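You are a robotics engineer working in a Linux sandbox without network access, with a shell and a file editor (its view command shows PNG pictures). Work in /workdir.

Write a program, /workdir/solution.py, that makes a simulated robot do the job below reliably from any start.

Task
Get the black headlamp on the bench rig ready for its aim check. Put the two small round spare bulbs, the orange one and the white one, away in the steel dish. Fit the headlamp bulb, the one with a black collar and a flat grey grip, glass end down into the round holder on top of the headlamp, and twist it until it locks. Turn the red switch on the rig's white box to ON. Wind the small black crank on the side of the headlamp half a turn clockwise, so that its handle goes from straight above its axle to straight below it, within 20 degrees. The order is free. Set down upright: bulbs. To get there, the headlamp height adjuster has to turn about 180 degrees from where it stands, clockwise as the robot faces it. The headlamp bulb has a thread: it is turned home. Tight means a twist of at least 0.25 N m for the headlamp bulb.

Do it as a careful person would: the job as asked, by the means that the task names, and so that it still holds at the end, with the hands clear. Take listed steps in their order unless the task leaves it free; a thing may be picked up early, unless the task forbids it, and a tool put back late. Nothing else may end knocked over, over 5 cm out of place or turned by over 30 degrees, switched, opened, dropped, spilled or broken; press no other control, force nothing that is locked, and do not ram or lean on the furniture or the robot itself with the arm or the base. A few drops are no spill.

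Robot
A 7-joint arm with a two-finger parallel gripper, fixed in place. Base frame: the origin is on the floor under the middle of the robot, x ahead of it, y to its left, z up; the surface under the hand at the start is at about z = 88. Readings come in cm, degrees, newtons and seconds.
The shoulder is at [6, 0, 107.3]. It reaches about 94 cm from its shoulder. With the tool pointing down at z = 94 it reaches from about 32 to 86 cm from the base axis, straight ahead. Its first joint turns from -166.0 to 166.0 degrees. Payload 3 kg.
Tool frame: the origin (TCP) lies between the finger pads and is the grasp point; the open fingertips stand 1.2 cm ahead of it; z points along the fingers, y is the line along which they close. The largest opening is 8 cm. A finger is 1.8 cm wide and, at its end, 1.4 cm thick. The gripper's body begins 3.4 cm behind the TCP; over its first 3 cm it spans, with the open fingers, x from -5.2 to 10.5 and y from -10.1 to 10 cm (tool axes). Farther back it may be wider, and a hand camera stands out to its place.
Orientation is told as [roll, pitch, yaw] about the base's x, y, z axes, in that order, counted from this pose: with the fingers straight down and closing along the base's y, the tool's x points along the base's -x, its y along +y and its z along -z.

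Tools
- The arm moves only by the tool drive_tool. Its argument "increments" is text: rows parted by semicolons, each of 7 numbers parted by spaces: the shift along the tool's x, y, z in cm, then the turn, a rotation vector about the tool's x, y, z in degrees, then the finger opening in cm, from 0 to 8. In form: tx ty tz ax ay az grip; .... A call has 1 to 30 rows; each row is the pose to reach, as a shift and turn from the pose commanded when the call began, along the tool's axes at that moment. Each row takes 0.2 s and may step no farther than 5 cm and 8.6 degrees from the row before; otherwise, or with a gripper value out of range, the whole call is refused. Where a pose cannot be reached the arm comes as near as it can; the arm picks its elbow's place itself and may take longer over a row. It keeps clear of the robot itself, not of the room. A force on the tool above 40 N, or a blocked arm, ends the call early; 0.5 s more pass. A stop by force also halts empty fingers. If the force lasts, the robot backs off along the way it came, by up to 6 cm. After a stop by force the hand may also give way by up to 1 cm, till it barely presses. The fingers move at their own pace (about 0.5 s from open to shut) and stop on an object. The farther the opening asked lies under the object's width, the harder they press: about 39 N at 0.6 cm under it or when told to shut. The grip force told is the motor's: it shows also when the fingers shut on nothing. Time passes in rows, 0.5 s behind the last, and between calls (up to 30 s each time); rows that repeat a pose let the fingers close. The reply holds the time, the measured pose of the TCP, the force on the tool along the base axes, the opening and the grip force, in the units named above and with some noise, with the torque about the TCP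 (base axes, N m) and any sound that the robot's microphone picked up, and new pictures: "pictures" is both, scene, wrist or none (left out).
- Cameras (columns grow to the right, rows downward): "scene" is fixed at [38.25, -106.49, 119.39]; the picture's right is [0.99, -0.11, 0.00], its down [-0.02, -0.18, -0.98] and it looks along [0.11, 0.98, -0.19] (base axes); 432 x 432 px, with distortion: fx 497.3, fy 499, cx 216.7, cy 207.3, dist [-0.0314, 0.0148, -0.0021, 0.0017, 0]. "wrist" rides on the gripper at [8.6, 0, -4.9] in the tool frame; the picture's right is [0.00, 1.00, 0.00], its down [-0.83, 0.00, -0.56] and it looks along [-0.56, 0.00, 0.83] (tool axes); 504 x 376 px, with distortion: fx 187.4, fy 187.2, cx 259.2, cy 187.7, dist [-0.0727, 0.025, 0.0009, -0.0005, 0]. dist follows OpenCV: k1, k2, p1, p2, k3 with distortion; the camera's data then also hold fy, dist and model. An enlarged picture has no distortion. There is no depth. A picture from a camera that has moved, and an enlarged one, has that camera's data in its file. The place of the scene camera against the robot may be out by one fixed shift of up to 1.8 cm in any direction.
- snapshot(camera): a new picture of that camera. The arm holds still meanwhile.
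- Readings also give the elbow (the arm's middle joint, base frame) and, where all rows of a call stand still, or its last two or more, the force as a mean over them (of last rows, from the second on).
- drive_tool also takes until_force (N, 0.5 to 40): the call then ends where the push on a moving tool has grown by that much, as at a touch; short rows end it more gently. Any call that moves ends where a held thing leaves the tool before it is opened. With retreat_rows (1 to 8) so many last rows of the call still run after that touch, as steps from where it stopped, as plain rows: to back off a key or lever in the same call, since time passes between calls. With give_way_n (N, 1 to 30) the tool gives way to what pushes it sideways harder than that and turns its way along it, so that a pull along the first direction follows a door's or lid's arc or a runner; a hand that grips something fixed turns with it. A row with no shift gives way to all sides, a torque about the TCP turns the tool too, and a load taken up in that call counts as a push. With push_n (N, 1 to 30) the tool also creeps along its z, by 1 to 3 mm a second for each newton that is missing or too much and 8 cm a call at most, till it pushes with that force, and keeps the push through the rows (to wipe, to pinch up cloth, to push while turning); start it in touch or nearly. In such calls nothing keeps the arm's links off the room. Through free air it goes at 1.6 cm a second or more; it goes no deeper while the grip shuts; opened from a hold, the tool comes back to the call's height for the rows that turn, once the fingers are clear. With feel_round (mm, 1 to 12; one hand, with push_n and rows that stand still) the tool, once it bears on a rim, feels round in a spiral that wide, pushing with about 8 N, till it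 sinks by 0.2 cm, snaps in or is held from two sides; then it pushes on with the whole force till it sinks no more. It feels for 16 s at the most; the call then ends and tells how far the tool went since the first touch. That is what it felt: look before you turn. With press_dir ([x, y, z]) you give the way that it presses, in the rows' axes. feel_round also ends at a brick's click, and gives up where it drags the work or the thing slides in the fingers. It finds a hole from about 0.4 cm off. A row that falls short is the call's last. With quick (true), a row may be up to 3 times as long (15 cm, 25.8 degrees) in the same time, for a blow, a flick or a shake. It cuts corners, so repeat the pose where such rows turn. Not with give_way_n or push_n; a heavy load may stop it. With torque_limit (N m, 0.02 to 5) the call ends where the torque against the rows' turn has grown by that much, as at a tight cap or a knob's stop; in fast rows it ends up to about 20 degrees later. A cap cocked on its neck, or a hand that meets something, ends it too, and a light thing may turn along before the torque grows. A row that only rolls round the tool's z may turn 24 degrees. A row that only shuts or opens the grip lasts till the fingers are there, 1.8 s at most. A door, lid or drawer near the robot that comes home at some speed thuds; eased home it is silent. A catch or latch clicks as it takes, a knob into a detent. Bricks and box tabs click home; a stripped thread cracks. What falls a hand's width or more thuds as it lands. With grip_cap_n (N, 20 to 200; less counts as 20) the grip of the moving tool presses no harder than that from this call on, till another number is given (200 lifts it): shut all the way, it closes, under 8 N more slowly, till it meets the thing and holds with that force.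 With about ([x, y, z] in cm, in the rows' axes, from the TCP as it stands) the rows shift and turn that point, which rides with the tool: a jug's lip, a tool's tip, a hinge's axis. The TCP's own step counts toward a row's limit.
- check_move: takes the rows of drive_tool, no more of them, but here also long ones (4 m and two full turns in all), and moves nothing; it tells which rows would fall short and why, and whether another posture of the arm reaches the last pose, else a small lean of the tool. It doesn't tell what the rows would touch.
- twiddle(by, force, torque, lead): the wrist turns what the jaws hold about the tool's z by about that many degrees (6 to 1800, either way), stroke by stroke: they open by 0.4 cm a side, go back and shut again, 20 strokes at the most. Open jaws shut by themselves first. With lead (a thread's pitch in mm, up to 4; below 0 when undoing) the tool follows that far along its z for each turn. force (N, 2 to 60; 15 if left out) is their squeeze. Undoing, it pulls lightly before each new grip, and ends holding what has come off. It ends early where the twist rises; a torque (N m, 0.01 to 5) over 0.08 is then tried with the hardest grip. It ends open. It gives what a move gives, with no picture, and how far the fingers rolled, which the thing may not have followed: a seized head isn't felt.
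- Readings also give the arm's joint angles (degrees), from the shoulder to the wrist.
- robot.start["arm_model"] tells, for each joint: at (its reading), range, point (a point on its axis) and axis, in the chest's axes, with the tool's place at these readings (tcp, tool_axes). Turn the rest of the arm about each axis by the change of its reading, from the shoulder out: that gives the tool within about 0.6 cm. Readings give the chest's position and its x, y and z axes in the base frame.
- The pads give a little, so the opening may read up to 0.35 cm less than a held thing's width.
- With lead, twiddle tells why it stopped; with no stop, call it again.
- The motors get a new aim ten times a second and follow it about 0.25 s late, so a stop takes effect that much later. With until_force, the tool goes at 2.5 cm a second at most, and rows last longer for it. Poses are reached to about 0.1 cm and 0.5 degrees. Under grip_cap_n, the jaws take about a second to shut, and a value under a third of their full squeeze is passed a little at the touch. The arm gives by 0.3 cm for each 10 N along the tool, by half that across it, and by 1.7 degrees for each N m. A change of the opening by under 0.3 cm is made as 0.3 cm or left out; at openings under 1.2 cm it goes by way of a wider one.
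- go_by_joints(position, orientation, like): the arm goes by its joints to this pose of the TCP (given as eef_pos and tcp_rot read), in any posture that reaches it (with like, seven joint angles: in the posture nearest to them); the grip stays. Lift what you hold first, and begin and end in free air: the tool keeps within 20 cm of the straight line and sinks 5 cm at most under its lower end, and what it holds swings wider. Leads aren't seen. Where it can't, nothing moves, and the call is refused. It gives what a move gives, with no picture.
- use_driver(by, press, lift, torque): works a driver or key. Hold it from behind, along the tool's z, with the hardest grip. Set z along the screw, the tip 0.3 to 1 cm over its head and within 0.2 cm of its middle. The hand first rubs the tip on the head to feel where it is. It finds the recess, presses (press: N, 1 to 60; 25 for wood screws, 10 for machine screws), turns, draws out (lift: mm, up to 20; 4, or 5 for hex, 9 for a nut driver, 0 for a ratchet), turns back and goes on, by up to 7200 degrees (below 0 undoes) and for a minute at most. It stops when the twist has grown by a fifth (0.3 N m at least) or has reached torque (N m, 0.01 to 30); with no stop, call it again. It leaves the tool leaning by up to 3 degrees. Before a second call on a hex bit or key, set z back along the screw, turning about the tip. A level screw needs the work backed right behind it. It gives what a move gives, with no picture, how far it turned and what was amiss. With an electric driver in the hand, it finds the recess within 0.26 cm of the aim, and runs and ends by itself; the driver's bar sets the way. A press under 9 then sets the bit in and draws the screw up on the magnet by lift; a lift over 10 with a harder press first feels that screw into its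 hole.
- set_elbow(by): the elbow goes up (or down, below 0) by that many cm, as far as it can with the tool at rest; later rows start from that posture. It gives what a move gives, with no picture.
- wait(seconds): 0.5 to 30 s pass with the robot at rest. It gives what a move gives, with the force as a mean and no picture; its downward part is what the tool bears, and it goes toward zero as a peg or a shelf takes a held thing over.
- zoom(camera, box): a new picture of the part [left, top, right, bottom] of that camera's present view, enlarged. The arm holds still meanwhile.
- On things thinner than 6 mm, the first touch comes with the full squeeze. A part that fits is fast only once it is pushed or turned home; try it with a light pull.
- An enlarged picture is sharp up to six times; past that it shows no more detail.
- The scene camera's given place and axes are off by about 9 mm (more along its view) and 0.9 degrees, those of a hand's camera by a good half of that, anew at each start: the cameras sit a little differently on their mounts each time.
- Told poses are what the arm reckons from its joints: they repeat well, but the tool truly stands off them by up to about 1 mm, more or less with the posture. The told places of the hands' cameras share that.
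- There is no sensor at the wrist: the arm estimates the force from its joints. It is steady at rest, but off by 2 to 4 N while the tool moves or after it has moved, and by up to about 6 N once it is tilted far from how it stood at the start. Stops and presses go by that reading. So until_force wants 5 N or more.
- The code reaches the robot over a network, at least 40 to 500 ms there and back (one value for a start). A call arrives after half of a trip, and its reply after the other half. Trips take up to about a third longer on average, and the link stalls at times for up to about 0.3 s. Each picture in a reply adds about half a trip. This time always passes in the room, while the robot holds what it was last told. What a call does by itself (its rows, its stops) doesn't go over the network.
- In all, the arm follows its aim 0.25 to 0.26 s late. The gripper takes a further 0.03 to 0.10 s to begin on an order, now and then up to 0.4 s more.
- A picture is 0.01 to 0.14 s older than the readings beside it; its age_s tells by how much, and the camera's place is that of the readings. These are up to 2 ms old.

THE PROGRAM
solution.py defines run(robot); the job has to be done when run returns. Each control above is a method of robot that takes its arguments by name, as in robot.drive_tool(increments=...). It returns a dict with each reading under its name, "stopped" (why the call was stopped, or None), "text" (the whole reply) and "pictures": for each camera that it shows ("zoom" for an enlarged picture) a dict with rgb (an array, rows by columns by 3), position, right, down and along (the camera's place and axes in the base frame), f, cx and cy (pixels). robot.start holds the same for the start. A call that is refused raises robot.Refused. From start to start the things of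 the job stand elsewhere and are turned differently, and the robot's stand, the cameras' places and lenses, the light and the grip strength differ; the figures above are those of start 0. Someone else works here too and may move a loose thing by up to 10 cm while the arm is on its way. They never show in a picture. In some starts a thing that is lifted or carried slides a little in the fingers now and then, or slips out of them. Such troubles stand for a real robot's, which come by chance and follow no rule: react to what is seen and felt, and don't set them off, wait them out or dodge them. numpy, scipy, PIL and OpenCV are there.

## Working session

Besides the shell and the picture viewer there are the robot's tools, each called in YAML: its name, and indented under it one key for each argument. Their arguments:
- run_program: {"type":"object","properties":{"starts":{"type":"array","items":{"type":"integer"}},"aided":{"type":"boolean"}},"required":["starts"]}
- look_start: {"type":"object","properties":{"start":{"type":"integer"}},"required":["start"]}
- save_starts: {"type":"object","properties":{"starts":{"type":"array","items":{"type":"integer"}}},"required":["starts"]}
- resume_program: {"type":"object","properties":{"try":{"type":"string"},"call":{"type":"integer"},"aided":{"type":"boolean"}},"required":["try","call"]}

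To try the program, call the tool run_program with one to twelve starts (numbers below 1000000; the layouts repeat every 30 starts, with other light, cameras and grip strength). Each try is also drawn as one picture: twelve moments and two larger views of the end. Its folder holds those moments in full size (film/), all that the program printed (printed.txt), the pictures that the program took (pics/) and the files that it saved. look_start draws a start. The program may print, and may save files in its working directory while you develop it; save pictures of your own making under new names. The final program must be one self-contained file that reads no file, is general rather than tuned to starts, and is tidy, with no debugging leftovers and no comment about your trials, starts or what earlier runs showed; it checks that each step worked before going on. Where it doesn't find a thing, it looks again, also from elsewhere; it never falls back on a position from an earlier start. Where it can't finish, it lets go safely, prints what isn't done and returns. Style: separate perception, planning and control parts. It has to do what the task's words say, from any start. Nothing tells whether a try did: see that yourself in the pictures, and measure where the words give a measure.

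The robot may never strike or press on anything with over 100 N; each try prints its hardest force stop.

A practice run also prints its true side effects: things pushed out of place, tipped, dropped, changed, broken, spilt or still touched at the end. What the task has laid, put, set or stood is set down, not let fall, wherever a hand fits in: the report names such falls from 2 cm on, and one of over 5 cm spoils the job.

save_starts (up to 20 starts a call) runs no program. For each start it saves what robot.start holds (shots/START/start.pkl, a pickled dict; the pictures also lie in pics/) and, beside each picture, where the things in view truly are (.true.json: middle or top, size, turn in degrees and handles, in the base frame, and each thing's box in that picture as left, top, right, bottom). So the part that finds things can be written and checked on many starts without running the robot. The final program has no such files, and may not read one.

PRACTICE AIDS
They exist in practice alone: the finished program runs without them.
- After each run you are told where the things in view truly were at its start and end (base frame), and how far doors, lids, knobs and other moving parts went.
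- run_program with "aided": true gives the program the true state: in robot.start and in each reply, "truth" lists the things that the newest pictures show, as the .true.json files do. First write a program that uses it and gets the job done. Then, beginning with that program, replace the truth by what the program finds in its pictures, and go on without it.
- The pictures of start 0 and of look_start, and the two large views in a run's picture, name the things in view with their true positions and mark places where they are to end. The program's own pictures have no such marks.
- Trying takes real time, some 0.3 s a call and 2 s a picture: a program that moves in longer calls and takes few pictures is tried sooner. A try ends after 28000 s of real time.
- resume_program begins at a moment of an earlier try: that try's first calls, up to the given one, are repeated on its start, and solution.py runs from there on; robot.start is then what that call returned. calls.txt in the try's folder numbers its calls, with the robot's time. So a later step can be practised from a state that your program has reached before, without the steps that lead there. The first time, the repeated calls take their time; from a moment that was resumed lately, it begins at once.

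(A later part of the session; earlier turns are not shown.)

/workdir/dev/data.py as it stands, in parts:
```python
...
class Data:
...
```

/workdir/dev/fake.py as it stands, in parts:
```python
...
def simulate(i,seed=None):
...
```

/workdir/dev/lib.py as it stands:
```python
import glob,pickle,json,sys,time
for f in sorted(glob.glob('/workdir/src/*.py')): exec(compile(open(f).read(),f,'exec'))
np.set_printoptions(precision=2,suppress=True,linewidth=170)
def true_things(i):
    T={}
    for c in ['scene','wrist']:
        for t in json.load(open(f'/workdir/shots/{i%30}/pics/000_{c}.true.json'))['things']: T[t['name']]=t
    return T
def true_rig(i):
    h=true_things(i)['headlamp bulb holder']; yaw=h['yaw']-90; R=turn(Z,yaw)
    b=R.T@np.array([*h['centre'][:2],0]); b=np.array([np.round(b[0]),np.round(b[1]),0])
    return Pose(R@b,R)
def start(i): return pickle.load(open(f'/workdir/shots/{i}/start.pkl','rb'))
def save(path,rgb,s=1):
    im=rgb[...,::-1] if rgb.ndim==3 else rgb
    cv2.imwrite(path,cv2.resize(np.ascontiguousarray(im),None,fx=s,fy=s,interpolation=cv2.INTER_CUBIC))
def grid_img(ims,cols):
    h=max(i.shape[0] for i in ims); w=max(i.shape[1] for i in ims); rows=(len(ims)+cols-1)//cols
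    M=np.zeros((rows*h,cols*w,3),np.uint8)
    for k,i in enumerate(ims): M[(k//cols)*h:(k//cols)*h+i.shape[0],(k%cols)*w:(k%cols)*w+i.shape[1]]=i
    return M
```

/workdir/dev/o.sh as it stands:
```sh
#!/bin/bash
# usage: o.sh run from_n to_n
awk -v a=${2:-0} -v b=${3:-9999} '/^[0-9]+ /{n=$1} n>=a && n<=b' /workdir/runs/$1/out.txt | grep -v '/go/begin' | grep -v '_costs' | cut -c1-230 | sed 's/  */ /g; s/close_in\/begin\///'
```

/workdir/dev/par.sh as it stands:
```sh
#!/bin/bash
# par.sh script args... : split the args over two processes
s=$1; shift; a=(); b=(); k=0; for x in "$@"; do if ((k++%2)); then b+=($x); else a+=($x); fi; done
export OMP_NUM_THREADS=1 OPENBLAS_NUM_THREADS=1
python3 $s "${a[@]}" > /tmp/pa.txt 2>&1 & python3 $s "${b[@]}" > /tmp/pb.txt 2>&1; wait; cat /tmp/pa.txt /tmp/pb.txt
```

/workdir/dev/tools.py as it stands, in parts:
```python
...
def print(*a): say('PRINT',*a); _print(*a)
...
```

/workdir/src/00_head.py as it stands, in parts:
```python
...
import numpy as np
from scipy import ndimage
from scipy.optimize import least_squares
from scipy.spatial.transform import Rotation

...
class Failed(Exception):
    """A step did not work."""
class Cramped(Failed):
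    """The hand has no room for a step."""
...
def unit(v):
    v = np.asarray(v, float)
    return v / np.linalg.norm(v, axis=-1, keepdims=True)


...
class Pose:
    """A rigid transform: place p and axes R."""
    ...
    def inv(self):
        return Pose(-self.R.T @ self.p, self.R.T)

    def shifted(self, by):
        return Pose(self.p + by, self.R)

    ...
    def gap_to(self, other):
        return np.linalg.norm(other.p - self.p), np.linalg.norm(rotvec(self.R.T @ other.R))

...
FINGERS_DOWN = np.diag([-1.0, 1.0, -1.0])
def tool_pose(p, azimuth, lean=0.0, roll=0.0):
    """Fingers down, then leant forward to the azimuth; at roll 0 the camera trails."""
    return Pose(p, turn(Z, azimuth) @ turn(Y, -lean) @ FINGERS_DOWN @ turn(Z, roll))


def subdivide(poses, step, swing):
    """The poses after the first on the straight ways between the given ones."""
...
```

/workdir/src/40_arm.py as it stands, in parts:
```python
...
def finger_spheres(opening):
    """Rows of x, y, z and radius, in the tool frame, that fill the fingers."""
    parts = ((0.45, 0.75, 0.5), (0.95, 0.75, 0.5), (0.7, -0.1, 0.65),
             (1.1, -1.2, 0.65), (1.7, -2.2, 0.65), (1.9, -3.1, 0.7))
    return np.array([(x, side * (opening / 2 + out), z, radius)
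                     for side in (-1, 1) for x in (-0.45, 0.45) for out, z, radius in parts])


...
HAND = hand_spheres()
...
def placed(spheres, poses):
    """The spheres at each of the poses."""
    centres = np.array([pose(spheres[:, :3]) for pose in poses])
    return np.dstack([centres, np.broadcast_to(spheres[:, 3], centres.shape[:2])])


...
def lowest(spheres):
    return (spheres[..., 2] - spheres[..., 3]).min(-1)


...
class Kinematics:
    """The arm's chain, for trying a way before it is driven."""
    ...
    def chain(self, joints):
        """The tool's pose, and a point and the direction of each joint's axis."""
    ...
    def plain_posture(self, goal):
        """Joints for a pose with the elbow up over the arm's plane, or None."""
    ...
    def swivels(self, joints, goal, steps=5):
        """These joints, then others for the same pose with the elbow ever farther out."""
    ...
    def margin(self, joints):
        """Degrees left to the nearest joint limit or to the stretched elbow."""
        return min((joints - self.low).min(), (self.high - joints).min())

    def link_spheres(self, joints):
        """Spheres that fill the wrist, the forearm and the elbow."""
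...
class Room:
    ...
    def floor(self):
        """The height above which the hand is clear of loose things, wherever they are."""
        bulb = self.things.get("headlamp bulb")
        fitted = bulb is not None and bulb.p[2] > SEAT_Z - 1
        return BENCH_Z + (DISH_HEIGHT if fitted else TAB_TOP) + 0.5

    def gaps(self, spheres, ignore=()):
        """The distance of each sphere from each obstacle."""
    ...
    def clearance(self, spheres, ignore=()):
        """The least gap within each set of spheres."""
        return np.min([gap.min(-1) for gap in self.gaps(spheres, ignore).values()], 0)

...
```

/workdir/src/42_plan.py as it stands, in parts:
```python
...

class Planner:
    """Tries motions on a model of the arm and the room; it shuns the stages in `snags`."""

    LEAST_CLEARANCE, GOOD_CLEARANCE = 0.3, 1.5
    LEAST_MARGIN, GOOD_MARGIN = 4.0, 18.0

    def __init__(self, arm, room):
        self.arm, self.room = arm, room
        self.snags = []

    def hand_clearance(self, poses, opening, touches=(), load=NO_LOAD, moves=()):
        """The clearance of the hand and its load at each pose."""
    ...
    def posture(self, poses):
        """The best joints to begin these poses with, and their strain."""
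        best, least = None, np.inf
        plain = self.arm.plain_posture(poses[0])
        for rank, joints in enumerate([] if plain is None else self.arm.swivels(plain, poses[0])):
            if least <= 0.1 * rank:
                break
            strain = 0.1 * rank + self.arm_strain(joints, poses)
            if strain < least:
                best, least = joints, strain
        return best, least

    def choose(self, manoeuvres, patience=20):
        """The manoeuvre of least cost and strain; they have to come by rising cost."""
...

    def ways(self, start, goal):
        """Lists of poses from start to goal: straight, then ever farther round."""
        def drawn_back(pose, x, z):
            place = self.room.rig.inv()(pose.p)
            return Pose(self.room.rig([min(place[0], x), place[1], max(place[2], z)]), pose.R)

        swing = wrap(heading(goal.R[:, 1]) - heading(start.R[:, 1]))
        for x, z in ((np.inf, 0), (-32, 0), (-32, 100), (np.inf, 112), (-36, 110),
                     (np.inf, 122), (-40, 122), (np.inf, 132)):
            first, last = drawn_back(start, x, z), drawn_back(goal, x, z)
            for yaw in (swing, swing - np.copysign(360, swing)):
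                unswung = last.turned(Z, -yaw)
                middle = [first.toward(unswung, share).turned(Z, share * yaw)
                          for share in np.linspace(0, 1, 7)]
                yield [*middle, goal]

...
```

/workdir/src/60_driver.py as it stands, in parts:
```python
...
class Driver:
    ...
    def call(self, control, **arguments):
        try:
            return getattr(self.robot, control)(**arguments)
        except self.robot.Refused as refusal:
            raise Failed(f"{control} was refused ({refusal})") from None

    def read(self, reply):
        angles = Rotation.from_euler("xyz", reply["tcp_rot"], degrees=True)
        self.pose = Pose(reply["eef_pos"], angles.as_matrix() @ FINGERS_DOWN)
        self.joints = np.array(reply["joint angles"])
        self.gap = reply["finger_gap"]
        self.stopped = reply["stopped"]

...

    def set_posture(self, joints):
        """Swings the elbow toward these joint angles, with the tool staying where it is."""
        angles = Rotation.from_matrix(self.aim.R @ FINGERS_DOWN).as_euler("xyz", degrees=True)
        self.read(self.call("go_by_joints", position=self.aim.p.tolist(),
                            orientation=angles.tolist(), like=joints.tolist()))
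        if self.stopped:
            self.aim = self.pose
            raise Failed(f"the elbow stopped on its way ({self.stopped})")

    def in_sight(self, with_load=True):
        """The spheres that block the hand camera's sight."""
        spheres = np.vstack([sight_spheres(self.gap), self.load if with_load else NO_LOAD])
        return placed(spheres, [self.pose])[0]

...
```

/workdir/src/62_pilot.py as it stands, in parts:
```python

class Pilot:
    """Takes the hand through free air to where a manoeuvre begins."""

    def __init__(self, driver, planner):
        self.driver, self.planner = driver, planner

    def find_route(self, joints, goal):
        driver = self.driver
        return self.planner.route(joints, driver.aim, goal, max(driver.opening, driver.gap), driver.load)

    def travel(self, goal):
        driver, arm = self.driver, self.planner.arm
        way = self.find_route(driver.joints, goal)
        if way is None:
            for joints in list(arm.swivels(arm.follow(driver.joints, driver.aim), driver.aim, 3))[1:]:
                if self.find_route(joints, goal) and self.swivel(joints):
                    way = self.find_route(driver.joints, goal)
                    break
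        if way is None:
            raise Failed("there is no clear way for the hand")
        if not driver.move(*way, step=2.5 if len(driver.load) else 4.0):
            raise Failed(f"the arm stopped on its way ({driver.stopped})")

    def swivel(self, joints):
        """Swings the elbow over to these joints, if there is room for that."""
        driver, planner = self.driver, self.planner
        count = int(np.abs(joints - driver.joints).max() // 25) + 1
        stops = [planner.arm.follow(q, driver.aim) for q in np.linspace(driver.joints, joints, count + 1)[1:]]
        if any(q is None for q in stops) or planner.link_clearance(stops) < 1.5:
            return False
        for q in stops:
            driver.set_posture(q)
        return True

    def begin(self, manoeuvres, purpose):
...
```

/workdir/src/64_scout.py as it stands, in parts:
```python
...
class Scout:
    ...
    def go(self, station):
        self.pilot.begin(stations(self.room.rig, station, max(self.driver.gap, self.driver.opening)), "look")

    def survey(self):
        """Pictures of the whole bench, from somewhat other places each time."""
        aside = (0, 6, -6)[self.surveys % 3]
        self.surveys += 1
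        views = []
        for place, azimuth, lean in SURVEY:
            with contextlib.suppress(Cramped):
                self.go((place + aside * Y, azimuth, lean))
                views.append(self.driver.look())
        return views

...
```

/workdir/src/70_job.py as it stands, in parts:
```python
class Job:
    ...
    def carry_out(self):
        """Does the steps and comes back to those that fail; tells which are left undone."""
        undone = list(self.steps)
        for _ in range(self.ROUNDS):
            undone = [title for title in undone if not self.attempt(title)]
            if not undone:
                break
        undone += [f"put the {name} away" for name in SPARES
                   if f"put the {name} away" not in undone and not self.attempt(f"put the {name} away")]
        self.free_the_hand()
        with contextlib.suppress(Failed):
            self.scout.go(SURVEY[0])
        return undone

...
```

```bash
cd /workdir && cat dev/p1.py && dev/o.sh 015_start0 0 400 | grep -v NOTE | tail -75 | cut -c1-170
```

```text
exec(open('/workdir/dev/lib.py').read())
TN={'orange bulb':'indicator bulb','white bulb':'brake light bulb','dish':'steel parts dish','headlamp bulb':'headlamp bulb'}
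def true_pose(n,T):
    t=T[TN[n]]; c=np.array(t['centre']); c[2]=t['foot_top_z'][0]
    if KINDS[n].rest_height: return upright(c+1.2*turn(Z,t['yaw'])@X+1.22*Z,t['yaw'])
    return upright(c,t['yaw'])
def world(i):
    s=start(i); K=Kinematics(s); rig=true_rig(i); T=true_things(i); room=Room(rig,K.shoulder)
    for n in KINDS: room.put(n,true_pose(n,T) if TN[n] in T else rig@upright([-32,-5,88],-90))
    return K,rig,T,room,Planner(K,room)
def desc(m,rig): 
    if m is None: return 'NONE'
    P=rig.inv()@m.legs[0].poses[-1 if len(m.legs)==1 else 0]
    return 'c%.1f cl%.1f l%d a%d'%(m.cost,m.clearance,np.degrees(np.arccos(min(1,-P.R[2,2]))),wrap(heading(P.R[:,1])-90))
if __name__=='__main__':
  for i in map(int,sys.argv[1:]) if len(sys.argv)>1 else range(30):
    K,rig,T,room,pl=world(i); t=time.time()
    lc={}
    for lean in (20,28,35,42,48):
        m=pl.choose(bulb_fittings(rig,bulb_grip(lean).inv()))
        if m: lc[lean]=m.cost+(lean/25)**2
    g=pl.choose(bulb_grasps(lc,room.things['headlamp bulb']))
    print(i,{k:round(float(v),1) for k,v in lc.items()},desc(g,rig),'%.0fs'%(time.time()-t),end=' | '); room.put('headlamp bulb',rig@upright((0,0,105.2))); t=time.time()
    for n in SPARES:
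        b=room.things[n]; m=pl.choose(spare_grasps(pl,n,spare_flip_costs(pl,n),b)); print(n[0],desc(m,rig),end=' ')
        if m:
            held=m.legs[0].poses[-1].inv()@b; room.remove(n); r=pl.choose(spare_releases(pl,n,held,room.things['dish'])); print('>',desc(r,rig),end=' | ')
            if r: room.put(n,r.legs[0].poses[0]@held)
    print('%.0fs'%(time.time()-t),'\n    sw',desc(pl.choose(switch_turns(rig,-45)),rig),end=' crank '); del room.tubes['handle']
    for a in (0,60,120): print(desc(pl.choose(crank_strokes(rig,a,60)),rig),end=', ')
    print(flush=True)
70 164s turn_switch/work/set_fingers dr [-17.17 -33.81 96.63] az-0 l52 F [-0. 0. 0.] T [-0.12 -0.15 -0.45] g 1.05 39.2 stops so far: 1, the hardest at 50 N stopped in row
71 168s turn_switch/work dr [-17.19 -34.6 96.54] az-0 l61 F [-4. 4. 2.] T [-0.55 0.37 0.05] g 1.08 39.1 heard: click stops so far: 1, the hardest at 50 N
72 170s turn_switch/work/set_fingers dr [-17.19 -34.61 96.53] az-0 l61 F [1. 2. 2.] T [-0.24 0.2 -0.26] g 3.97 0.0 stops so far: 1, the hardest at 50 N
73 172s turn_switch/work dr [-20.8 -37.33 99.09] az0 l62 F [ 3. 1. -1.] T [-0.05 -0.07 -0.21] g 3.97 0.1 stops so far: 1, the hardest at 50 N
 axle_angle [0.41, 0.77, 0.77, 0.77] 41.227361911074674
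 axle_angle [0.55, 0.56, 0.53, 0.53, 0.53] 0.5428627892334859
 plan ['wind_crank', 'begin'] c0.3 cl1.4
78 182s wind_crank/begin/travel dr [-23.17 1.24 106.67] az-0 l45 F [1. 2. 1.] T [ 0.01 -0.1 -0.08] g 3.97 0.0 stops so far: 1, the hardest at 50 N
79 183s wind_crank/work/reach/set_fingers dr [-23.16 1.24 106.67] az0 l45 F [1. 2. 1.] T [ 0.01 -0.11 -0.09] g 4.56 0.0 stops so far: 1, the hardest at 50 N
80 186s wind_crank/work/reach dr [-20.01 -1.03 102.79] az0 l45 F [1. 2. 1.] T [-0.18 -0.04 -0.31] g 4.56 0.1 stops so far: 1, the hardest at 50 N
81 187s wind_crank/work/set_fingers dr [-20. -1.05 102.81] az-0 l45 F [1. 2. 1.] T [-0.14 0.13 -0.26] g 2.13 39.1 stops so far: 1, the hardest at 50 N
82 191s wind_crank/work dr [-20.01 -4.33 101.04] az0 l45 F [ 3. -0. 3.] T [-0.28 -0. -0.34] g 2.13 38.9 stops so far: 1, the hardest at 50 N
83 192s wind_crank/work/set_fingers dr [-20.02 -4.27 100.9 ] az0 l45 F [2. 1. 2.] T [-0.27 0.08 -0.29] g 4.54 0.0 stops so far: 1, the hardest at 50 N
84 194s wind_crank/work dr [-23.14 -6.53 104.75] az0 l45 F [1. 3. 0.] T [-0.18 0.17 -0.29] g 4.54 0.0 stops so far: 1, the hardest at 50 N
 plan ['wind_crank', 'begin'] c0.3 cl1.4
85 197s wind_crank/begin/travel dr [-23.17 -1.99 104.8 ] az-0 l45 F [ 1. 2. -0.] T [ 0.17 0.03 -0.26] g 4.54 0.1 stops so far: 1, the hardest at 50 N
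86 198s wind_crank/work/reach/set_fingers dr [-23.17 -2. 104.79] az0 l45 F [ 1. 1. -0.] T [ 0.19 0.02 -0.26] g 4.54 0.0 stops so far: 1, the hardest at 50 N
87 201s wind_crank/work/reach dr [-19.99 -4.24 100.82] az-0 l45 F [0. 2. 1.] T [ 0.11 -0.08 -0.1 ] g 4.54 0.1 stops so far: 1, the hardest at 50 N
88 202s wind_crank/work/set_fingers dr [-20.01 -4.49 100.9 ] az-0 l45 F [ 1. -1. 1.] T [-0.2 -0.28 -0.17] g 2.13 39.2 stops so far: 1, the hardest at 50 N
89 206s wind_crank/work dr [-20.01 -4.39 97.03] az0 l45 F [ 1. -3. 1.] T [-0.3 0.26 0.14] g 2.13 38.8 stops so far: 1, the hardest at 50 N
90 208s wind_crank/work/set_fingers dr [-20.01 -4.39 97.02] az0 l45 F [1. 1. 1.] T [-0.25 -0. -0.12] g 4.51 0.0 stops so far: 1, the hardest at 50 N
91 210s wind_crank/work dr [-23.18 -6.51 101. ] az0 l45 F [2. 3. 2.] T [-0.34 0.06 -0.39] g 4.51 0.0 stops so far: 1, the hardest at 50 N
 plan ['wind_crank', 'begin'] c0.3 cl1.4
92 213s wind_crank/begin/travel dr [-23.17 -1.93 100.93] az-0 l45 F [ 1. 2. -0.] T [-0.14 -0.17 -0.16] g 4.51 0.0 stops so far: 1, the hardest at 50 N
93 215s wind_crank/begin/swivel/set_posture go [-23.12 -2. 100.96] az-0 l45 F [-0. 3. 0.] T [-0.17 -0.27 -0.21] g 4.51 0.1 stops so far: 1, the hardest at 50 N
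94 216s wind_crank/begin/swivel/set_posture go [-23.13 -1.99 100.98] az-0 l45 F [1. 1. 0.] T [-0.02 -0.18 -0.11] g 4.51 0.1 stops so far: 1, the hardest at 50 N
95 218s wind_crank/begin/swivel/set_posture go [-23.13 -1.98 100.98] az-0 l45 F [1. 1. 0.] T [ 0. -0.18 -0.1 ] g 4.51 0.1 stops so far: 1, the hardest at 50 N
96 220s wind_crank/begin/swivel/set_posture go [-23.13 -2.01 100.95] az-0 l45 F [1. 3. 1.] T [-0.03 -0.1 -0.12] g 4.51 0.1 stops so far: 1, the hardest at 50 N
97 221s wind_crank/work/reach/set_fingers dr [-23.13 -2.01 100.95] az-0 l45 F [1. 3. 1.] T [-0.01 -0.1 -0.13] g 4.51 0.0 stops so far: 1, the hardest at 50 N
98 224s wind_crank/work/reach dr [-19.98 -4.26 96.99] az-0 l45 F [ 1. 0. -0.] T [ 0.1 0.03 -0.07] g 4.51 0.1 stops so far: 1, the hardest at 50 N
99 225s wind_crank/work/set_fingers dr [-20.01 -4.38 97. ] az0 l45 F [ 0. -0. -0.] T [ 0.06 -0.13 -0.04] g 2.13 38.8 stops so far: 1, the hardest at 50 N
100 229s wind_crank/work dr [-20. -1.11 95.25] az0 l45 F [-1. -3. 2.] T [-0.04 -0.08 0.05] g 2.13 38.6 stops so far: 1, the hardest at 50 N
101 230s wind_crank/work/set_fingers dr [-20. -1.11 95.25] az0 l45 F [-0. 1. 1.] T [-0.12 -0.16 -0.3 ] g 4.51 0.1 stops so far: 1, the hardest at 50 N
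102 232s wind_crank/work dr [-23.22 -3.24 99.08] az-0 l45 F [2. 3. 1.] T [-0.45 0.14 -0.3 ] g 4.51 0.0 stops so far: 1, the hardest at 50 N
 axle_angle [0.57, 0.57, 0.58, 0.66, 0.57] -179.78210800818667
 plan ['close_in', 'begin'] c6.8 cl2.6
105 239s put_away/pick_spare/travel/swivel/set_posture go [-15.99 0.04 119.97] az-0 l15 F [0. 3. 1.] T [-0.46 -0.03 -0.24] g 4.51 0.0 stops so far: 1, the hardest at 50 N
106 242s put_away/pick_spare/travel dr [-46.83 17.41 97.6 ] az-69 l10 F [0. 1. 0.] T [-0.38 -0.13 -0.08] g 4.51 0.0 stops so far: 1, the hardest at 50 N
PRINT Trying to put the orange bulb away: the arm finds no posture to take the orange bulb.
 plan ['close_in', 'begin'] c6.8 cl2.6
107 246s put_away/pick_spare/travel dr [-46.8 17.39 97.61] az-69 l10 F [1. 2. 0.] T [-0.41 -0.09 -0.08] g 4.51 0.0 stops so far: 1, the hardest at 50 N
PRINT Trying to put the orange bulb away: the arm finds no posture to take the orange bulb.
 plan ['close_in', 'begin'] c6.8 cl2.6
108 250s put_away/pick_spare/travel dr [-46.8 17.39 97.61] az-69 l10 F [1. 2. 0.] T [-0.39 -0.07 -0.07] g 4.51 0.1 stops so far: 1, the hardest at 50 N
PRINT Trying to put the orange bulb away: the arm finds no posture to take the orange bulb.
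 plan ['close_in', 'begin'] c1.2 cl2.4
109 254s put_away/pick_spare/travel dr [-32.97 5.11 97.56] az0 l0 F [-0. 2. 0.] T [-0.42 -0.04 -0.18] g 4.51 0.0 stops so far: 1, the hardest at 50 N
 recognise white bulb [0.62] 
111 255s put_away/pick_spare/take/reach/set_fingers dr [-32.98 5.12 97.55] az0 l0 F [-0. 3. 0.] T [-0.4 -0.03 -0.18] g 3.92 0.0 stops so far: 1, the hardest at 50 N
112 259s put_away/pick_spare/take/reach dr [-32.95 5.06 89.55] az-1 l0 F [2. 2. 1.] T [-0.39 0.08 -0.07] g 3.92 0.0 stops so far: 1, the hardest at 50 N
113 261s put_away/pick_spare/take/set_fingers dr [-32.96 5.05 89.56] az-1 l0 F [2. 2. 1.] T [-0.38 0.07 -0.08] g 2.35 18.9 stops so far: 1, the hardest at 50 N
114 263s put_away/pick_spare/take/back_out dr [-33.03 5.01 94.36] az-1 l0 F [ 2. 2. -0.] T [-0.32 0.17 -0.22] g 2.35 19.3 stops so far: 1, the hardest at 50 N
 plan ['close_in', 'begin'] c2.3 cl1.0
115 268s put_away/travel dr [-34.75 -19.17 94.61] az0 l0 F [2. 2. 1.] T [-0.18 0.23 0.09] g 2.35 19.2 stops so far: 1, the hardest at 50 N
 recognise dish [0.53] 
117 271s put_away/set_down dr [-34.91 -19.35 91.09] az0 l0 F [-0. 2. 2.] T [-0.31 -0.02 0.03] g 2.35 18.8 stops so far: 1, the hardest at 50 N
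118 272s put_away/set_down/release/set_fingers dr [-34.91 -19.35 91.08] az-0 l0 F [-0. 2. 2.] T [-0.29 -0.01 0.03] g 3.46 0.1 stops so far: 1, the hardest at 50 N
119 274s put_away/set_down dr [-34.92 -19.32 94.71] az-0 l0 F [1. 2. 0.] T [-0.33 -0.13 0.01] g 3.46 0.1 stops so far: 1, the hardest at 50 N
 recognise dish [0.48] 
 recognise white bulb [0.58] 
 plan ['close_in', 'begin'] c6.8 cl2.6
123 282s put_away/pick_spare/travel dr [-46.87 17.38 97.58] az-69 l10 F [1. 2. 0.] T [-0.43 -0.03 -0.2 ] g 3.46 0.2 stops so far: 1, the hardest at 50 N
PRINT Trying to put the orange bulb away: the arm finds no posture to take the orange bulb.
 plan ['close_in', 'begin'] c6.8 cl2.6
124 285s put_away/pick_spare/travel dr [-46.84 17.36 97.59] az-69 l10 F [1. 1. 0.] T [-0.42 0.01 -0.22] g 3.46 0.0 stops so far: 1, the hardest at 50 N
PRINT Trying to put the orange bulb away: the arm finds no posture to take the orange bulb.
 plan ['close_in', 'begin'] c6.8 cl2.6
125 289s put_away/pick_spare/travel dr [-46.84 17.36 97.59] az-69 l10 F [1. 1. 0.] T [-0.4 -0. -0.22] g 3.46 0.0 stops so far: 1, the hardest at 50 N
PRINT Trying to put the orange bulb away: the arm finds no posture to take the orange bulb.
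 recognise dish [0.44] 
 recognise dish [0.46, 0.4, 0.31, 0.32, 0.31, 0.27] 
 recognise dish [0.47] 
 recognise white bulb [0.58] 
131 296s go/begin/travel dr [-38.02 -8.01 123.98] az0 l10 F [1. 2. 0.] T [-0.19 0.05 -0.09] g 3.46 0.0 stops so far: 1, the hardest at 50 N
PRINT Not done: put the orange bulb away.
```

```bash
cd /workdir && ls runs/015_start0 && head -c 600 runs/015_start0/calls.txt && cat > /tmp/j.py <<'E'
exec(open('/workdir/dev/data.py').read())
D=Data('015_start0'); K=Kinematics(start(0))
for l in D.L:
    if l['cam']=='scene': continue
    q=np.array(l['joints']); P=Pose(*l['tool']); pp=K.plain_posture(P)
    print(l['n'],l['tag'][-28:],q.round(0),None if pp is None else (pp-q).round(0), '%.2f %.2f'%K.chain(q)[0].gap_to(P))
E
python3 /tmp/j.py; cat dev/mini.py
```

```text
calls.txt
film
film.png
log.pkl
out.txt
pics
printed.txt
solution.py
1 1.6 s drive_tool
2 1.8 s snapshot
3 4.3 s drive_tool
4 4.4 s snapshot
5 7.1 s drive_tool
6 7.2 s snapshot
7 9.9 s drive_tool
8 10.0 s snapshot
9 13.6 s drive_tool
10 13.8 s snapshot
11 16.1 s drive_tool
12 16.2 s snapshot
13 21.0 s drive_tool
14 21.1 s snapshot
15 23.5 s drive_tool
16 23.6 s snapshot
17 27.2 s drive_tool
18 27.3 s snapshot
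19 31.9 s drive_tool
20 32.1 s snapshot
21 36.8 s drive_tool
22 37.0 s snapshot
23 42.5 s drive_tool
24 42.6 s zoom
25 46.1 s drive_tool
26 46.3 s zoom
27 51.6 s drive_tool
28 51.8 s zoom
29 64.3 s drive_tool
30 64.5 s zoom
31 65.9 s drive_tool
32 69.5 s d0 __init__ [-19. -15.  -6. 110.  -2.  84. -25.] [-7.  0.  6.  0.  2. -0. -1.] 0.06 0.07
2 find_bearings/look [-24. -39.  -2. 129.  -0.  62.  -3.] [-2.  0.  2.  0.  2.  0. -1.] 0.01 0.04
4 find_bearings/look [-45. -36. -19. 125. -12.  61.   3.] [-25.   2.  18.   0.  16.  -1. -12.] 0.07 0.09
6 find_bearings/look [-23. -39.  -3. 129.  -1.  62.  -2.] [-4. -0.  2.  0.  2. -0. -2.] 0.08 0.07
8 set_up/survey/look [-17. -27. -14. 123.  -1.  75. -30.] [-15.   1.  12.   0.   6.   0.  -5.] 0.06 0.07
10 set_up/survey/look [ -17.    4.  -33.  107.    2.   70. -106.] [-32.  -1.  33.   0.  -2.  -0.   2.] 0.07 0.13
12 set_up/survey/look [ -12.   -4.  -28.  123.   11.   70. -130.] [-25.   0.  25.  -0.   1.   0.  -1.] 0.06 0.12
14 set_up/survey/look [-16.  -5. -10. 114. -11.  90. -24.] [-14.   0.  13.   0.   1.  -0.  -1.] 0.11 0.11
16 set_up/survey/look [-11. -34. -10. 156.   4.  37. -23.] [-6.  0.  6. -0.  6.  0. -4.] 0.05 0.06
18 set_up/survey/look [-19. -36.  25. 142.  15.  72.  56.] [ 29.   4. -25.   1. -15.  -2.  14.] 0.06 0.11
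20 set_up/survey/look [-33. -32.  27. 150.  -1.  58.  85.] [ 21.   3. -20.  -0. -13.   1.  10.] 0.05 0.04
22 set_up/survey/look [ -7. -23.   6. 119.   2.  88.  -2.] [ 8.  0. -6.  0. -2. -0.  2.] 0.09 0.14
24 set_up/close_up/enlarge [-12.   2.  -2. 102.   4.  63. -17.] [-2. -0.  2.  0. -0. -0.  0.] 0.09 0.09
26 set_up/close_up/enlarge [-24.  28.  -1.  67.  20.  79. -72.] [ 1. -0. -1.  0.  1.  0. -0.] 0.04 0.08
28 set_up/close_up/enlarge [-35.  22. -13. 102.  48.  41. -78.] [-12.  -1.  14.   1.  -6.  -3.   3.] 0.11 0.10
30 in/glance/close_look/enlarge [ -27.   -0.   -3.  128.   19.   64. -132.] [ 2. -0. -2. -0. -0.  0. -0.] 0.05 0.03
36 up_bulb/bulb_in_hand/enlarge [-20.  42.   8.  49.  12.  81. -65.] [ 4. -0. -9. -0.  6.  1. -2.] 0.06 0.09
56 in/glance/close_look/enlarge [ 109.  -22. -111.  124.  -13.   42.  -91.] [-111.   30.  109.   -0.   30.    1.  -21.] 0.04 0.12
66 /read_angle/close_up/enlarge [ -4.  31. -52. 100.  67.  53. -86.] [-43. -10.  52.   3. -26. -15.  11.] 0.10 0.14
75 /read_angle/close_up/enlarge [ -5.  30. -50. 100.  66.  52. -86.] [-42.  -9.  50.   2. -24. -14.  11.] 0.07 0.06
77 /read_angle/close_up/enlarge [ 47.   2. -63. 102.   7.  62. -18.] [-61.  -1.  62.   0.  -2.  -0.   2.] 0.05 0.07
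104 /read_angle/close_up/enlarge [-94.  32.  96. 100. -33.  70.   7.] [ 80. -30. -97.   2.  38.  -7. -24.] 0.12 0.15
110 in/glance/close_look/enlarge [-109.   59.  102.  140.  -60.   74.   30.] [  96.  -69. -102.    5.   60.  -29.  -43.] 0.07 0.10
116 in/glance/close_look/enlarge [-118.   65.   91.  123.  -68.   77.    3.] [ 78. -57. -91.   6.  68. -34. -43.] 0.02 0.09
121 ch/glance/close_look/enlarge [-114.   61.   98.  114.  -60.   85.    1.] [ 76. -57. -99.   5.  60. -28. -39.] 0.02 0.10
122 sh/glance/close_look/enlarge [-114.   61.   98.  114.  -60.   85.    1.] [ 76. -57. -99.   5.  60. -28. -39.] 0.02 0.10
127 ch/glance/close_look/enlarge [-114.   60.   98.  114.  -60.   85.    1.] [ 76. -57. -98.   5.  60. -28. -39.] 0.07 0.02
128 s_in_dish/search/glance/look [-114.   60.   98.  114.  -60.   85.    1.] [ 76. -57. -98.   5.  60. -28. -39.] 0.07 0.02
129 ch/glance/close_look/enlarge [-114.   60.   98.  114.  -60.   85.    1.] [ 76. -57. -98.   5.  60. -28. -39.] 0.07 0.02
130 sh/glance/close_look/enlarge [-114.   60.   98.  114.  -60.   85.    1.] [ 76. -57. -98.   5.  60. -28. -39.] 0.07 0.02
def mini(robot):
    d=Driver.__new__(Driver); d.robot=robot; d.opening=0.0; d.load=NO_LOAD; d.read(robot.start); d.aim=d.pose; d.mount=Pose(); G['driver']=d
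    d.read(robot.drive_tool(increments="0 0 0 0 0 0 0;0 0 0 0 0 0 0")); d.aim=d.pose
    return d
def bulb_truth(robot,rig):
    robot.snapshot(camera='wrist'); t=TRUTH['headlamp bulb']
    say('   BULB',rig.inv()(t['centre']),t['foot_top_z'],'yaw',t['yaw'],'tilt',t['tilt'],{k:v for k,v in t.items() if k not in('name','centre','size','yaw','tilt','foot_top_z','box')}); return rig.inv()(t['centre'])
```

```bash
cd /workdir && cp -r src /tmp/src_bak1 && python3 - <<'E'
import re
p='src/42_plan.py'; s=open(p).read()
i=s.index('    def ways(self, start, goal):')
s=s[:i]+'''    def detours(self, joints):
        """Postures with the hand drawn back or raised from where these joints put it."""
        pose, out = self.arm.chain(joints)[0], -self.room.rig.R[:, 0]
        for way, length in itertools.product((-pose.R[:, 2], Z, out, unit(Z + out)), (6, 16)):
            track = self.arm.track(joints, subdivide([pose, pose.shifted(length * way)], 6, 10))
            if track:
                yield track[-1]

    def hubs(self):
        """Postures with the hand high over the bench."""
        for y, z, lean in itertools.product((-25, 0, 20), (112, 128), (0, 25)):
            joints = self.arm.plain_posture(self.room.rig @ tool_pose((-34, y, z), 0, lean))
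            if joints is not None and self.arm.margin(joints) > self.LEAST_MARGIN:
                yield joints

    def swing_test(self, first, last, opening, load):
        """A test of whether the joints can go straight from one posture to another.

        The arm has to keep well clear of things and above the loose ones, except that near
        the first and the last posture it needs little more room than it has there.
        """
        parts = np.vstack([HAND, finger_spheres(opening), load])

        def room_at(track):
            spheres = placed(parts, [self.arm.chain(joints)[0] for joints in track])
            links = np.array([self.arm.link_spheres(joints) for joints in track])
            return spheres, np.array([self.room.clearance(spheres) - self.TRAVEL_CLEARANCE,
                                      self.room.clearance(links) - self.TRAVEL_CLEARANCE,
                                      lowest(spheres) - self.room.floor()])

        ends, at_ends = room_at([first, last])

        def is_clear(a, b):
            spheres, spare = room_at(np.linspace(a, b, int(joint_distance(a, b) / 3) + 2))
            away = np.linalg.norm(spheres[:, None] - ends, axis=-1).max(-1)
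            wanted = np.minimum(at_ends[:, None] - 0.3 + 0.05 * away, 0).min(-1)
            return bool(np.all(spare >= wanted))

        return is_clear

    def route(self, first, last, opening, load):
        """Postures by which the joints can swing from the first to the last, or None."""
        is_clear = self.swing_test(first, last, opening, load)
        if is_clear(first, last):
            return [first, last]
        nodes = np.array([first, last, *self.detours(first), *self.detours(last), *self.hubs()])
        lengths = joint_distance(nodes, nodes[:, None]) + 15
        is_open = functools.cache(lambda i, j: is_clear(nodes[i], nodes[j]))
        while True:
            following = dijkstra(lengths, indices=1, return_predecessors=True)[1]
            path = [0]
            while following[path[-1]] >= 0:
                path.append(following[path[-1]])
            shut = next((link for link in itertools.pairwise(path) if not is_open(*sorted(link))), None)
            if shut is None:
                return list(nodes[path]) if len(path) > 1 else None
            lengths[shut] = lengths[shut[::-1]] = np.inf
'''
s=s.replace("LEAST_CLEARANCE, GOOD_CLEARANCE = 0.3, 1.5","LEAST_CLEARANCE, GOOD_CLEARANCE, TRAVEL_CLEARANCE = 0.3, 1.5, 2.5")
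s=s.replace('''class Planner:
''','''def joint_distance(a, b):
    """Degrees between postures; the wrist's joints count less, as they move less."""
    return np.linalg.norm((a - b) * (1, 1, 0.8, 0.8, 0.5, 0.5, 0.35), axis=-1)


class Planner:
''')
open(p,'w').write(s)

p='src/00_head.py'; s=open(p).read()
s=s.replace("from scipy import ndimage\n","").replace("from scipy.spatial.transform","from scipy.sparse.csgraph import dijkstra\nfrom scipy.spatial.transform")
open(p,'w').write(s)

p='src/60_driver.py'; s=open(p).read()
i=s.index('    def set_posture'); j=s.index('    def in_sight')
s=s[:i]+'''    def swing(self, joints, goal):
        """Goes by the joints to a posture near by, in which the tool has the goal's pose."""
        angles = Rotation.from_matrix(goal.R @ FINGERS_DOWN).as_euler("xyz", degrees=True)
        self.read(self.call("go_by_joints", position=goal.p.tolist(),
                            orientation=angles.tolist(), like=joints.tolist()))
        self.aim = self.pose if self.stopped else goal
        if self.stopped or joint_distance(self.joints, joints) > 12:
            raise Failed(f"the arm did not come where it was sent ({self.stopped or 'it took another posture'})")

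'''+s[j:]
open(p,'w').write(s)

open('src/62_pilot.py','w').write('''

class Pilot:
    """Takes the hand through free air to where a manoeuvre begins."""

    STRIDE = 30.0

    def __init__(self, driver, planner):
        self.driver, self.planner = driver, planner

    def begin(self, manoeuvres, purpose):
        """Chooses a manoeuvre, and goes to its stage in the posture from which it can be done."""
        driver, planner = self.driver, self.planner
        manoeuvre = planner.choose(manoeuvres)
        if manoeuvre is None:
            raise Cramped(f"the hand has no room to {purpose}")
        route = planner.route(driver.joints, manoeuvre.joints, max(driver.opening, driver.gap), driver.load)
        if route is None:
            planner.snags.append(manoeuvre.stage)
            raise Failed(f"there is no clear way to {purpose}")
        stops = [joints for a, b in itertools.pairwise(route)
                 for joints in np.linspace(a, b, int(joint_distance(a, b) / self.STRIDE) + 2)[1:]]
        for joints in stops[:-1]:
            driver.swing(joints, planner.arm.chain(joints)[0])
        driver.swing(manoeuvre.joints, manoeuvre.stage)
        return manoeuvre
''')
p='src/64_scout.py'; s=open(p).read()
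s=s.replace("            with contextlib.suppress(Cramped):\n                self.go((place","            with contextlib.suppress(Failed):\n                self.go((place")
open(p,'w').write(s)
E
grep -n ndimage src/*.py; time dev/par.sh dev/fake.py $(seq 0 29) | cut -c1-220
```

```text
Still running in the background as job /tmp/bash_jobs.1000/34b47edbbfb6 (pid 5200).
```

```bash
cd /workdir; cat /tmp/bash_jobs.1000/34b47edbbfb6/stdout /tmp/bash_jobs.1000/34b47edbbfb6/rc; cat /tmp/pa.txt /tmp/pb.txt | cut -c1-220; ps aux | grep fake.py | head -4
```

```text
0 None  views 8 t243 cpu10 sw 87 short 0 []
2 None  views 8 t244 cpu9 sw 88 short 0 []
4 None  views 8 t247 cpu7 sw 91 short 0 []
6 None  views 8 t220 cpu53 sw 72 short 0 ['wind the crank', 'put the orange bulb away', 'put the white bulb away'] 9x wind the crank: there is no clear way to look. 3x put the orange bulb away: there is no clear way to l
8 None  views 8 t237 cpu60 sw 84 short 0 ['wind the crank', 'put the orange bulb away', 'put the white bulb away'] 9x wind the crank: there is no clear way to look. 3x put the orange bulb away: there is no clear way to l
10 None  views 8 t242 cpu9 sw 86 short 0 []
12 None  views 8 t229 cpu8 sw 80 short 0 []
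14 None  views 8 t180 cpu65 sw 61 short 0 ['wind the crank', 'put the orange bulb away', 'put the white bulb away'] 1x wind the crank: there is no clear way to wind the crank. 8x wind the crank: there is no clear way to 
16 None  views 8 t261 cpu78 sw 79 short 0 ['put the white bulb away', 'wind the crank', 'put the orange bulb away'] 5x put the white bulb away: the fingers missed the white bulb. 2x wind the crank: there is no clear way 
18 None  views 8 t249 cpu11 sw 92 short 0 []
20 None  views 8 t240 cpu10 sw 87 short 0 []
22 None  views 8 t249 cpu9 sw 92 short 0 []
24 None  views 8 t182 cpu71 sw 63 short 0 ['wind the crank', 'put the orange bulb away', 'put the white bulb away'] 1x wind the crank: there is no clear way to wind the crank. 8x wind the crank: there is no clear way to 
26 None  views 8 t212 cpu69 sw 67 short 0 ['wind the crank', 'put the orange bulb away', 'put the white bulb away'] 9x wind the crank: there is no clear way to look. 3x put the orange bulb away: there is no clear way to 
28 None  views 8 t161 cpu100 sw 56 short 0 ['turn the switch to ON', 'wind the crank', 'put the orange bulb away', 'put the white bulb away'] 9x turn the switch to ON: there is no clear way to look. 9x wind the crank: th
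1 None  views 8 t132 cpu96 sw 46 short 0 ['put the white bulb away', 'turn the switch to ON', 'wind the crank', 'put the orange bulb away'] 9x put the white bulb away: the hand has no room to take the white bulb. 9x turn
3 None  views 8 t241 cpu9 sw 86 short 0 []
5 None  views 8 t145 cpu73 sw 55 short 0 ['put the white bulb away', 'turn the switch to ON', 'wind the crank', 'put the orange bulb away'] 9x put the white bulb away: the hand has no room to take the white bulb. 9x turn
7 None  views 8 t223 cpu15 sw 83 short 0 ['put the white bulb away'] 9x put the white bulb away: the hand has no room to take the white bulb.
9 None  views 8 t250 cpu10 sw 91 short 0 []
11 None  views 8 t214 cpu65 sw 69 short 0 ['wind the crank', 'put the orange bulb away', 'put the white bulb away'] 9x wind the crank: there is no clear way to look. 3x put the orange bulb away: there is no clear way to 
13 None  views 8 t206 cpu73 sw 63 short 0 ['wind the crank', 'put the orange bulb away', 'put the white bulb away'] 9x wind the crank: there is no clear way to look. 3x put the orange bulb away: there is no clear way to 
15 None  views 8 t241 cpu10 sw 86 short 0 []
17 None  views 8 t257 cpu11 sw 97 short 0 []
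19 None  views 8 t222 cpu66 sw 73 short 0 ['wind the crank', 'put the orange bulb away', 'put the white bulb away'] 9x wind the crank: there is no clear way to look. 3x put the orange bulb away: there is no clear way to 
21 None  views 8 t255 cpu10 sw 94 short 0 []
23 None  views 8 t250 cpu9 sw 92 short 0 []
25 None  views 8 t219 cpu14 sw 80 short 0 ['put the white bulb away'] 9x put the white bulb away: the hand has no room to take the white bulb.
27 None  views 8 t151 cpu95 sw 50 short 0 ['turn the switch to ON', 'wind the crank', 'put the orange bulb away', 'put the white bulb away'] 9x turn the switch to ON: there is no clear way to look. 9x wind the crank: the
29 None  views 8 t209 cpu63 sw 65 short 0 ['wind the crank', 'put the orange bulb away', 'put the white bulb away'] 9x wind the crank: there is no clear way to look. 3x put the orange bulb away: there is no clear way to 
0
0 None  views 8 t243 cpu10 sw 87 short 0 []
2 None  views 8 t244 cpu9 sw 88 short 0 []
4 None  views 8 t247 cpu7 sw 91 short 0 []
6 None  views 8 t220 cpu53 sw 72 short 0 ['wind the crank', 'put the orange bulb away', 'put the white bulb away'] 9x wind the crank: there is no clear way to look. 3x put the orange bulb away: there is no clear way to l
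8 None  views 8 t237 cpu60 sw 84 short 0 ['wind the crank', 'put the orange bulb away', 'put the white bulb away'] 9x wind the crank: there is no clear way to look. 3x put the orange bulb away: there is no clear way to l
10 None  views 8 t242 cpu9 sw 86 short 0 []
12 None  views 8 t229 cpu8 sw 80 short 0 []
14 None  views 8 t180 cpu65 sw 61 short 0 ['wind the crank', 'put the orange bulb away', 'put the white bulb away'] 1x wind the crank: there is no clear way to wind the crank. 8x wind the crank: there is no clear way to 
16 None  views 8 t261 cpu78 sw 79 short 0 ['put the white bulb away', 'wind the crank', 'put the orange bulb away'] 5x put the white bulb away: the fingers missed the white bulb. 2x wind the crank: there is no clear way 
18 None  views 8 t249 cpu11 sw 92 short 0 []
20 None  views 8 t240 cpu10 sw 87 short 0 []
22 None  views 8 t249 cpu9 sw 92 short 0 []
24 None  views 8 t182 cpu71 sw 63 short 0 ['wind the crank', 'put the orange bulb away', 'put the white bulb away'] 1x wind the crank: there is no clear way to wind the crank. 8x wind the crank: there is no clear way to 
26 None  views 8 t212 cpu69 sw 67 short 0 ['wind the crank', 'put the orange bulb away', 'put the white bulb away'] 9x wind the crank: there is no clear way to look. 3x put the orange bulb away: there is no clear way to 
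28 None  views 8 t161 cpu100 sw 56 short 0 ['turn the switch to ON', 'wind the crank', 'put the orange bulb away', 'put the white bulb away'] 9x turn the switch to ON: there is no clear way to look. 9x wind the crank: th
1 None  views 8 t132 cpu96 sw 46 short 0 ['put the white bulb away', 'turn the switch to ON', 'wind the crank', 'put the orange bulb away'] 9x put the white bulb away: the hand has no room to take the white bulb. 9x turn
3 None  views 8 t241 cpu9 sw 86 short 0 []
5 None  views 8 t145 cpu73 sw 55 short 0 ['put the white bulb away', 'turn the switch to ON', 'wind the crank', 'put the orange bulb away'] 9x put the white bulb away: the hand has no room to take the white bulb. 9x turn
7 None  views 8 t223 cpu15 sw 83 short 0 ['put the white bulb away'] 9x put the white bulb away: the hand has no room to take the white bulb.
9 None  views 8 t250 cpu10 sw 91 short 0 []
11 None  views 8 t214 cpu65 sw 69 short 0 ['wind the crank', 'put the orange bulb away', 'put the white bulb away'] 9x wind the crank: there is no clear way to look. 3x put the orange bulb away: there is no clear way to 
13 None  views 8 t206 cpu73 sw 63 short 0 ['wind the crank', 'put the orange bulb away', 'put the white bulb away'] 9x wind the crank: there is no clear way to look. 3x put the orange bulb away: there is no clear way to 
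15 None  views 8 t241 cpu10 sw 86 short 0 []
17 None  views 8 t257 cpu11 sw 97 short 0 []
19 None  views 8 t222 cpu66 sw 73 short 0 ['wind the crank', 'put the orange bulb away', 'put the white bulb away'] 9x wind the crank: there is no clear way to look. 3x put the orange bulb away: there is no clear way to 
21 None  views 8 t255 cpu10 sw 94 short 0 []
23 None  views 8 t250 cpu9 sw 92 short 0 []
25 None  views 8 t219 cpu14 sw 80 short 0 ['put the white bulb away'] 9x put the white bulb away: the hand has no room to take the white bulb.
27 None  views 8 t151 cpu95 sw 50 short 0 ['turn the switch to ON', 'wind the crank', 'put the orange bulb away', 'put the white bulb away'] 9x turn the switch to ON: there is no clear way to look. 9x wind the crank: the
29 None  views 8 t209 cpu63 sw 65 short 0 ['wind the crank', 'put the orange bulb away', 'put the white bulb away'] 9x wind the crank: there is no clear way to look. 3x put the orange bulb away: there is no clear way to 
agent     5570  0.0  0.0   4320  2656 ?        S    07:40   0:00 grep fake.py
```

```bash
cd /workdir && cat > /tmp/d.py <<'E'
import sys
exec(open('/workdir/dev/fake.py').read().split("if __name__")[0] if 0 else open('/workdir/dev/fake.py').read().rsplit("if __name__",1)[0])
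old=Planner.route
class Stop(BaseException): pass
def route(s,a,b,o,l):
    r=old(s,a,b,o,l)
    if r is None:
        import builtins
        for q in (a,b):
            P=s.arm.chain(q)[0]; parts=np.vstack([HAND,finger_spheres(o),l])
            g=s.room.gaps(placed(parts,[P])[0]); h=s.room.gaps(s.arm.link_spheres(q))
            builtins.print(q.round(0),s.room.rig.inv()(P.p),{k:round(float(v.min()),1) for k,v in g.items() if v.min()<3},{k:(round(float(v.min()),1),int(v.argmin())) for k,v in h.items() if v.min()<4},len(list(s.detours(q))))
        raise Stop
    return r
Planner.route=route
for i in map(int,sys.argv[1:]):
    try: simulate(i)
    except Stop: pass
E
timeout 200 python3 /tmp/d.py 6 14 28 1 27
```

```text
[-106.   47.   86.  145.  -36.   11.   12.] [-23.16  -3.26  99.11] {} {} 8
[ -5.  -2.  -0. 106.   1.  61.  -6.] [-16.01  -0.   119.99] {} {} 8
[-71.  64.  88. 134. -46.  22.   8.] [-23.9   -6.23 104.27] {'handle': 2.9} {} 8
[  7.  -3.  14. 136. -74.   8.  38.] [-23.16  -2.04 104.8 ] {} {} 8
[-57.  61.  83. 131. -12.  23.  -8.] [-20.06 -38.16  99.75] {} {} 8
[ 45.  -7.  -8. 145.  26.   8. -33.] [-24.01 -33.97 103.99] {} {} 8
[-73.  85.  84. 127. -41.  34.   0.] [-20.8  -37.11  98.8 ] {} {} 8
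[ 30.  -7. -11. 141.  45.  19. -66.] [-24.   -34.   104.01] {} {} 8
[-55.  80.  82. 111. -32.  31.  -4.] [-20.79 -37.4   99.07] {} {} 8
[ 23.   7.  -0. 124.  40.  20. -57.] [-24. -34. 104.] {} {} 8
```

```bash
cd /workdir && python3 - <<'E'
p='src/42_plan.py'; s=open(p).read()
s=s.replace('''        """Postures with the hand drawn back or raised from where these joints put it."""
        pose, out = self.arm.chain(joints)[0], -self.room.rig.R[:, 0]
''','''        """Postures near these joints: with the elbow swung, or the hand drawn back or raised."""
        pose, out = self.arm.chain(joints)[0], -self.room.rig.R[:, 0]
        yield from (other for other in self.arm.swivels(joints, pose, 7) if self.arm.margin(other) > 0)
''')
s=s.replace("if least <= 0.1 * rank:","if least <= 0.2 * rank:").replace("strain = 0.1 * rank +","strain = 0.2 * rank +")
open(p,'w').write(s)
E
timeout 200 python3 /tmp/d.py 6 14 28 1 27 | cut -c1-200
```

```text
6 None  views 8 t236 cpu12 sw 83 short 0 []
14 None  views 8 t248 cpu20 sw 91 short 0 []
28 None  views 8 t253 cpu16 sw 94 short 0 []
1 None  views 8 t208 cpu16 sw 73 short 0 ['put the white bulb away'] 9x put the white bulb away: the hand has no room to take the white bulb.
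27 None  views 8 t242 cpu14 sw 87 short 0 []
```

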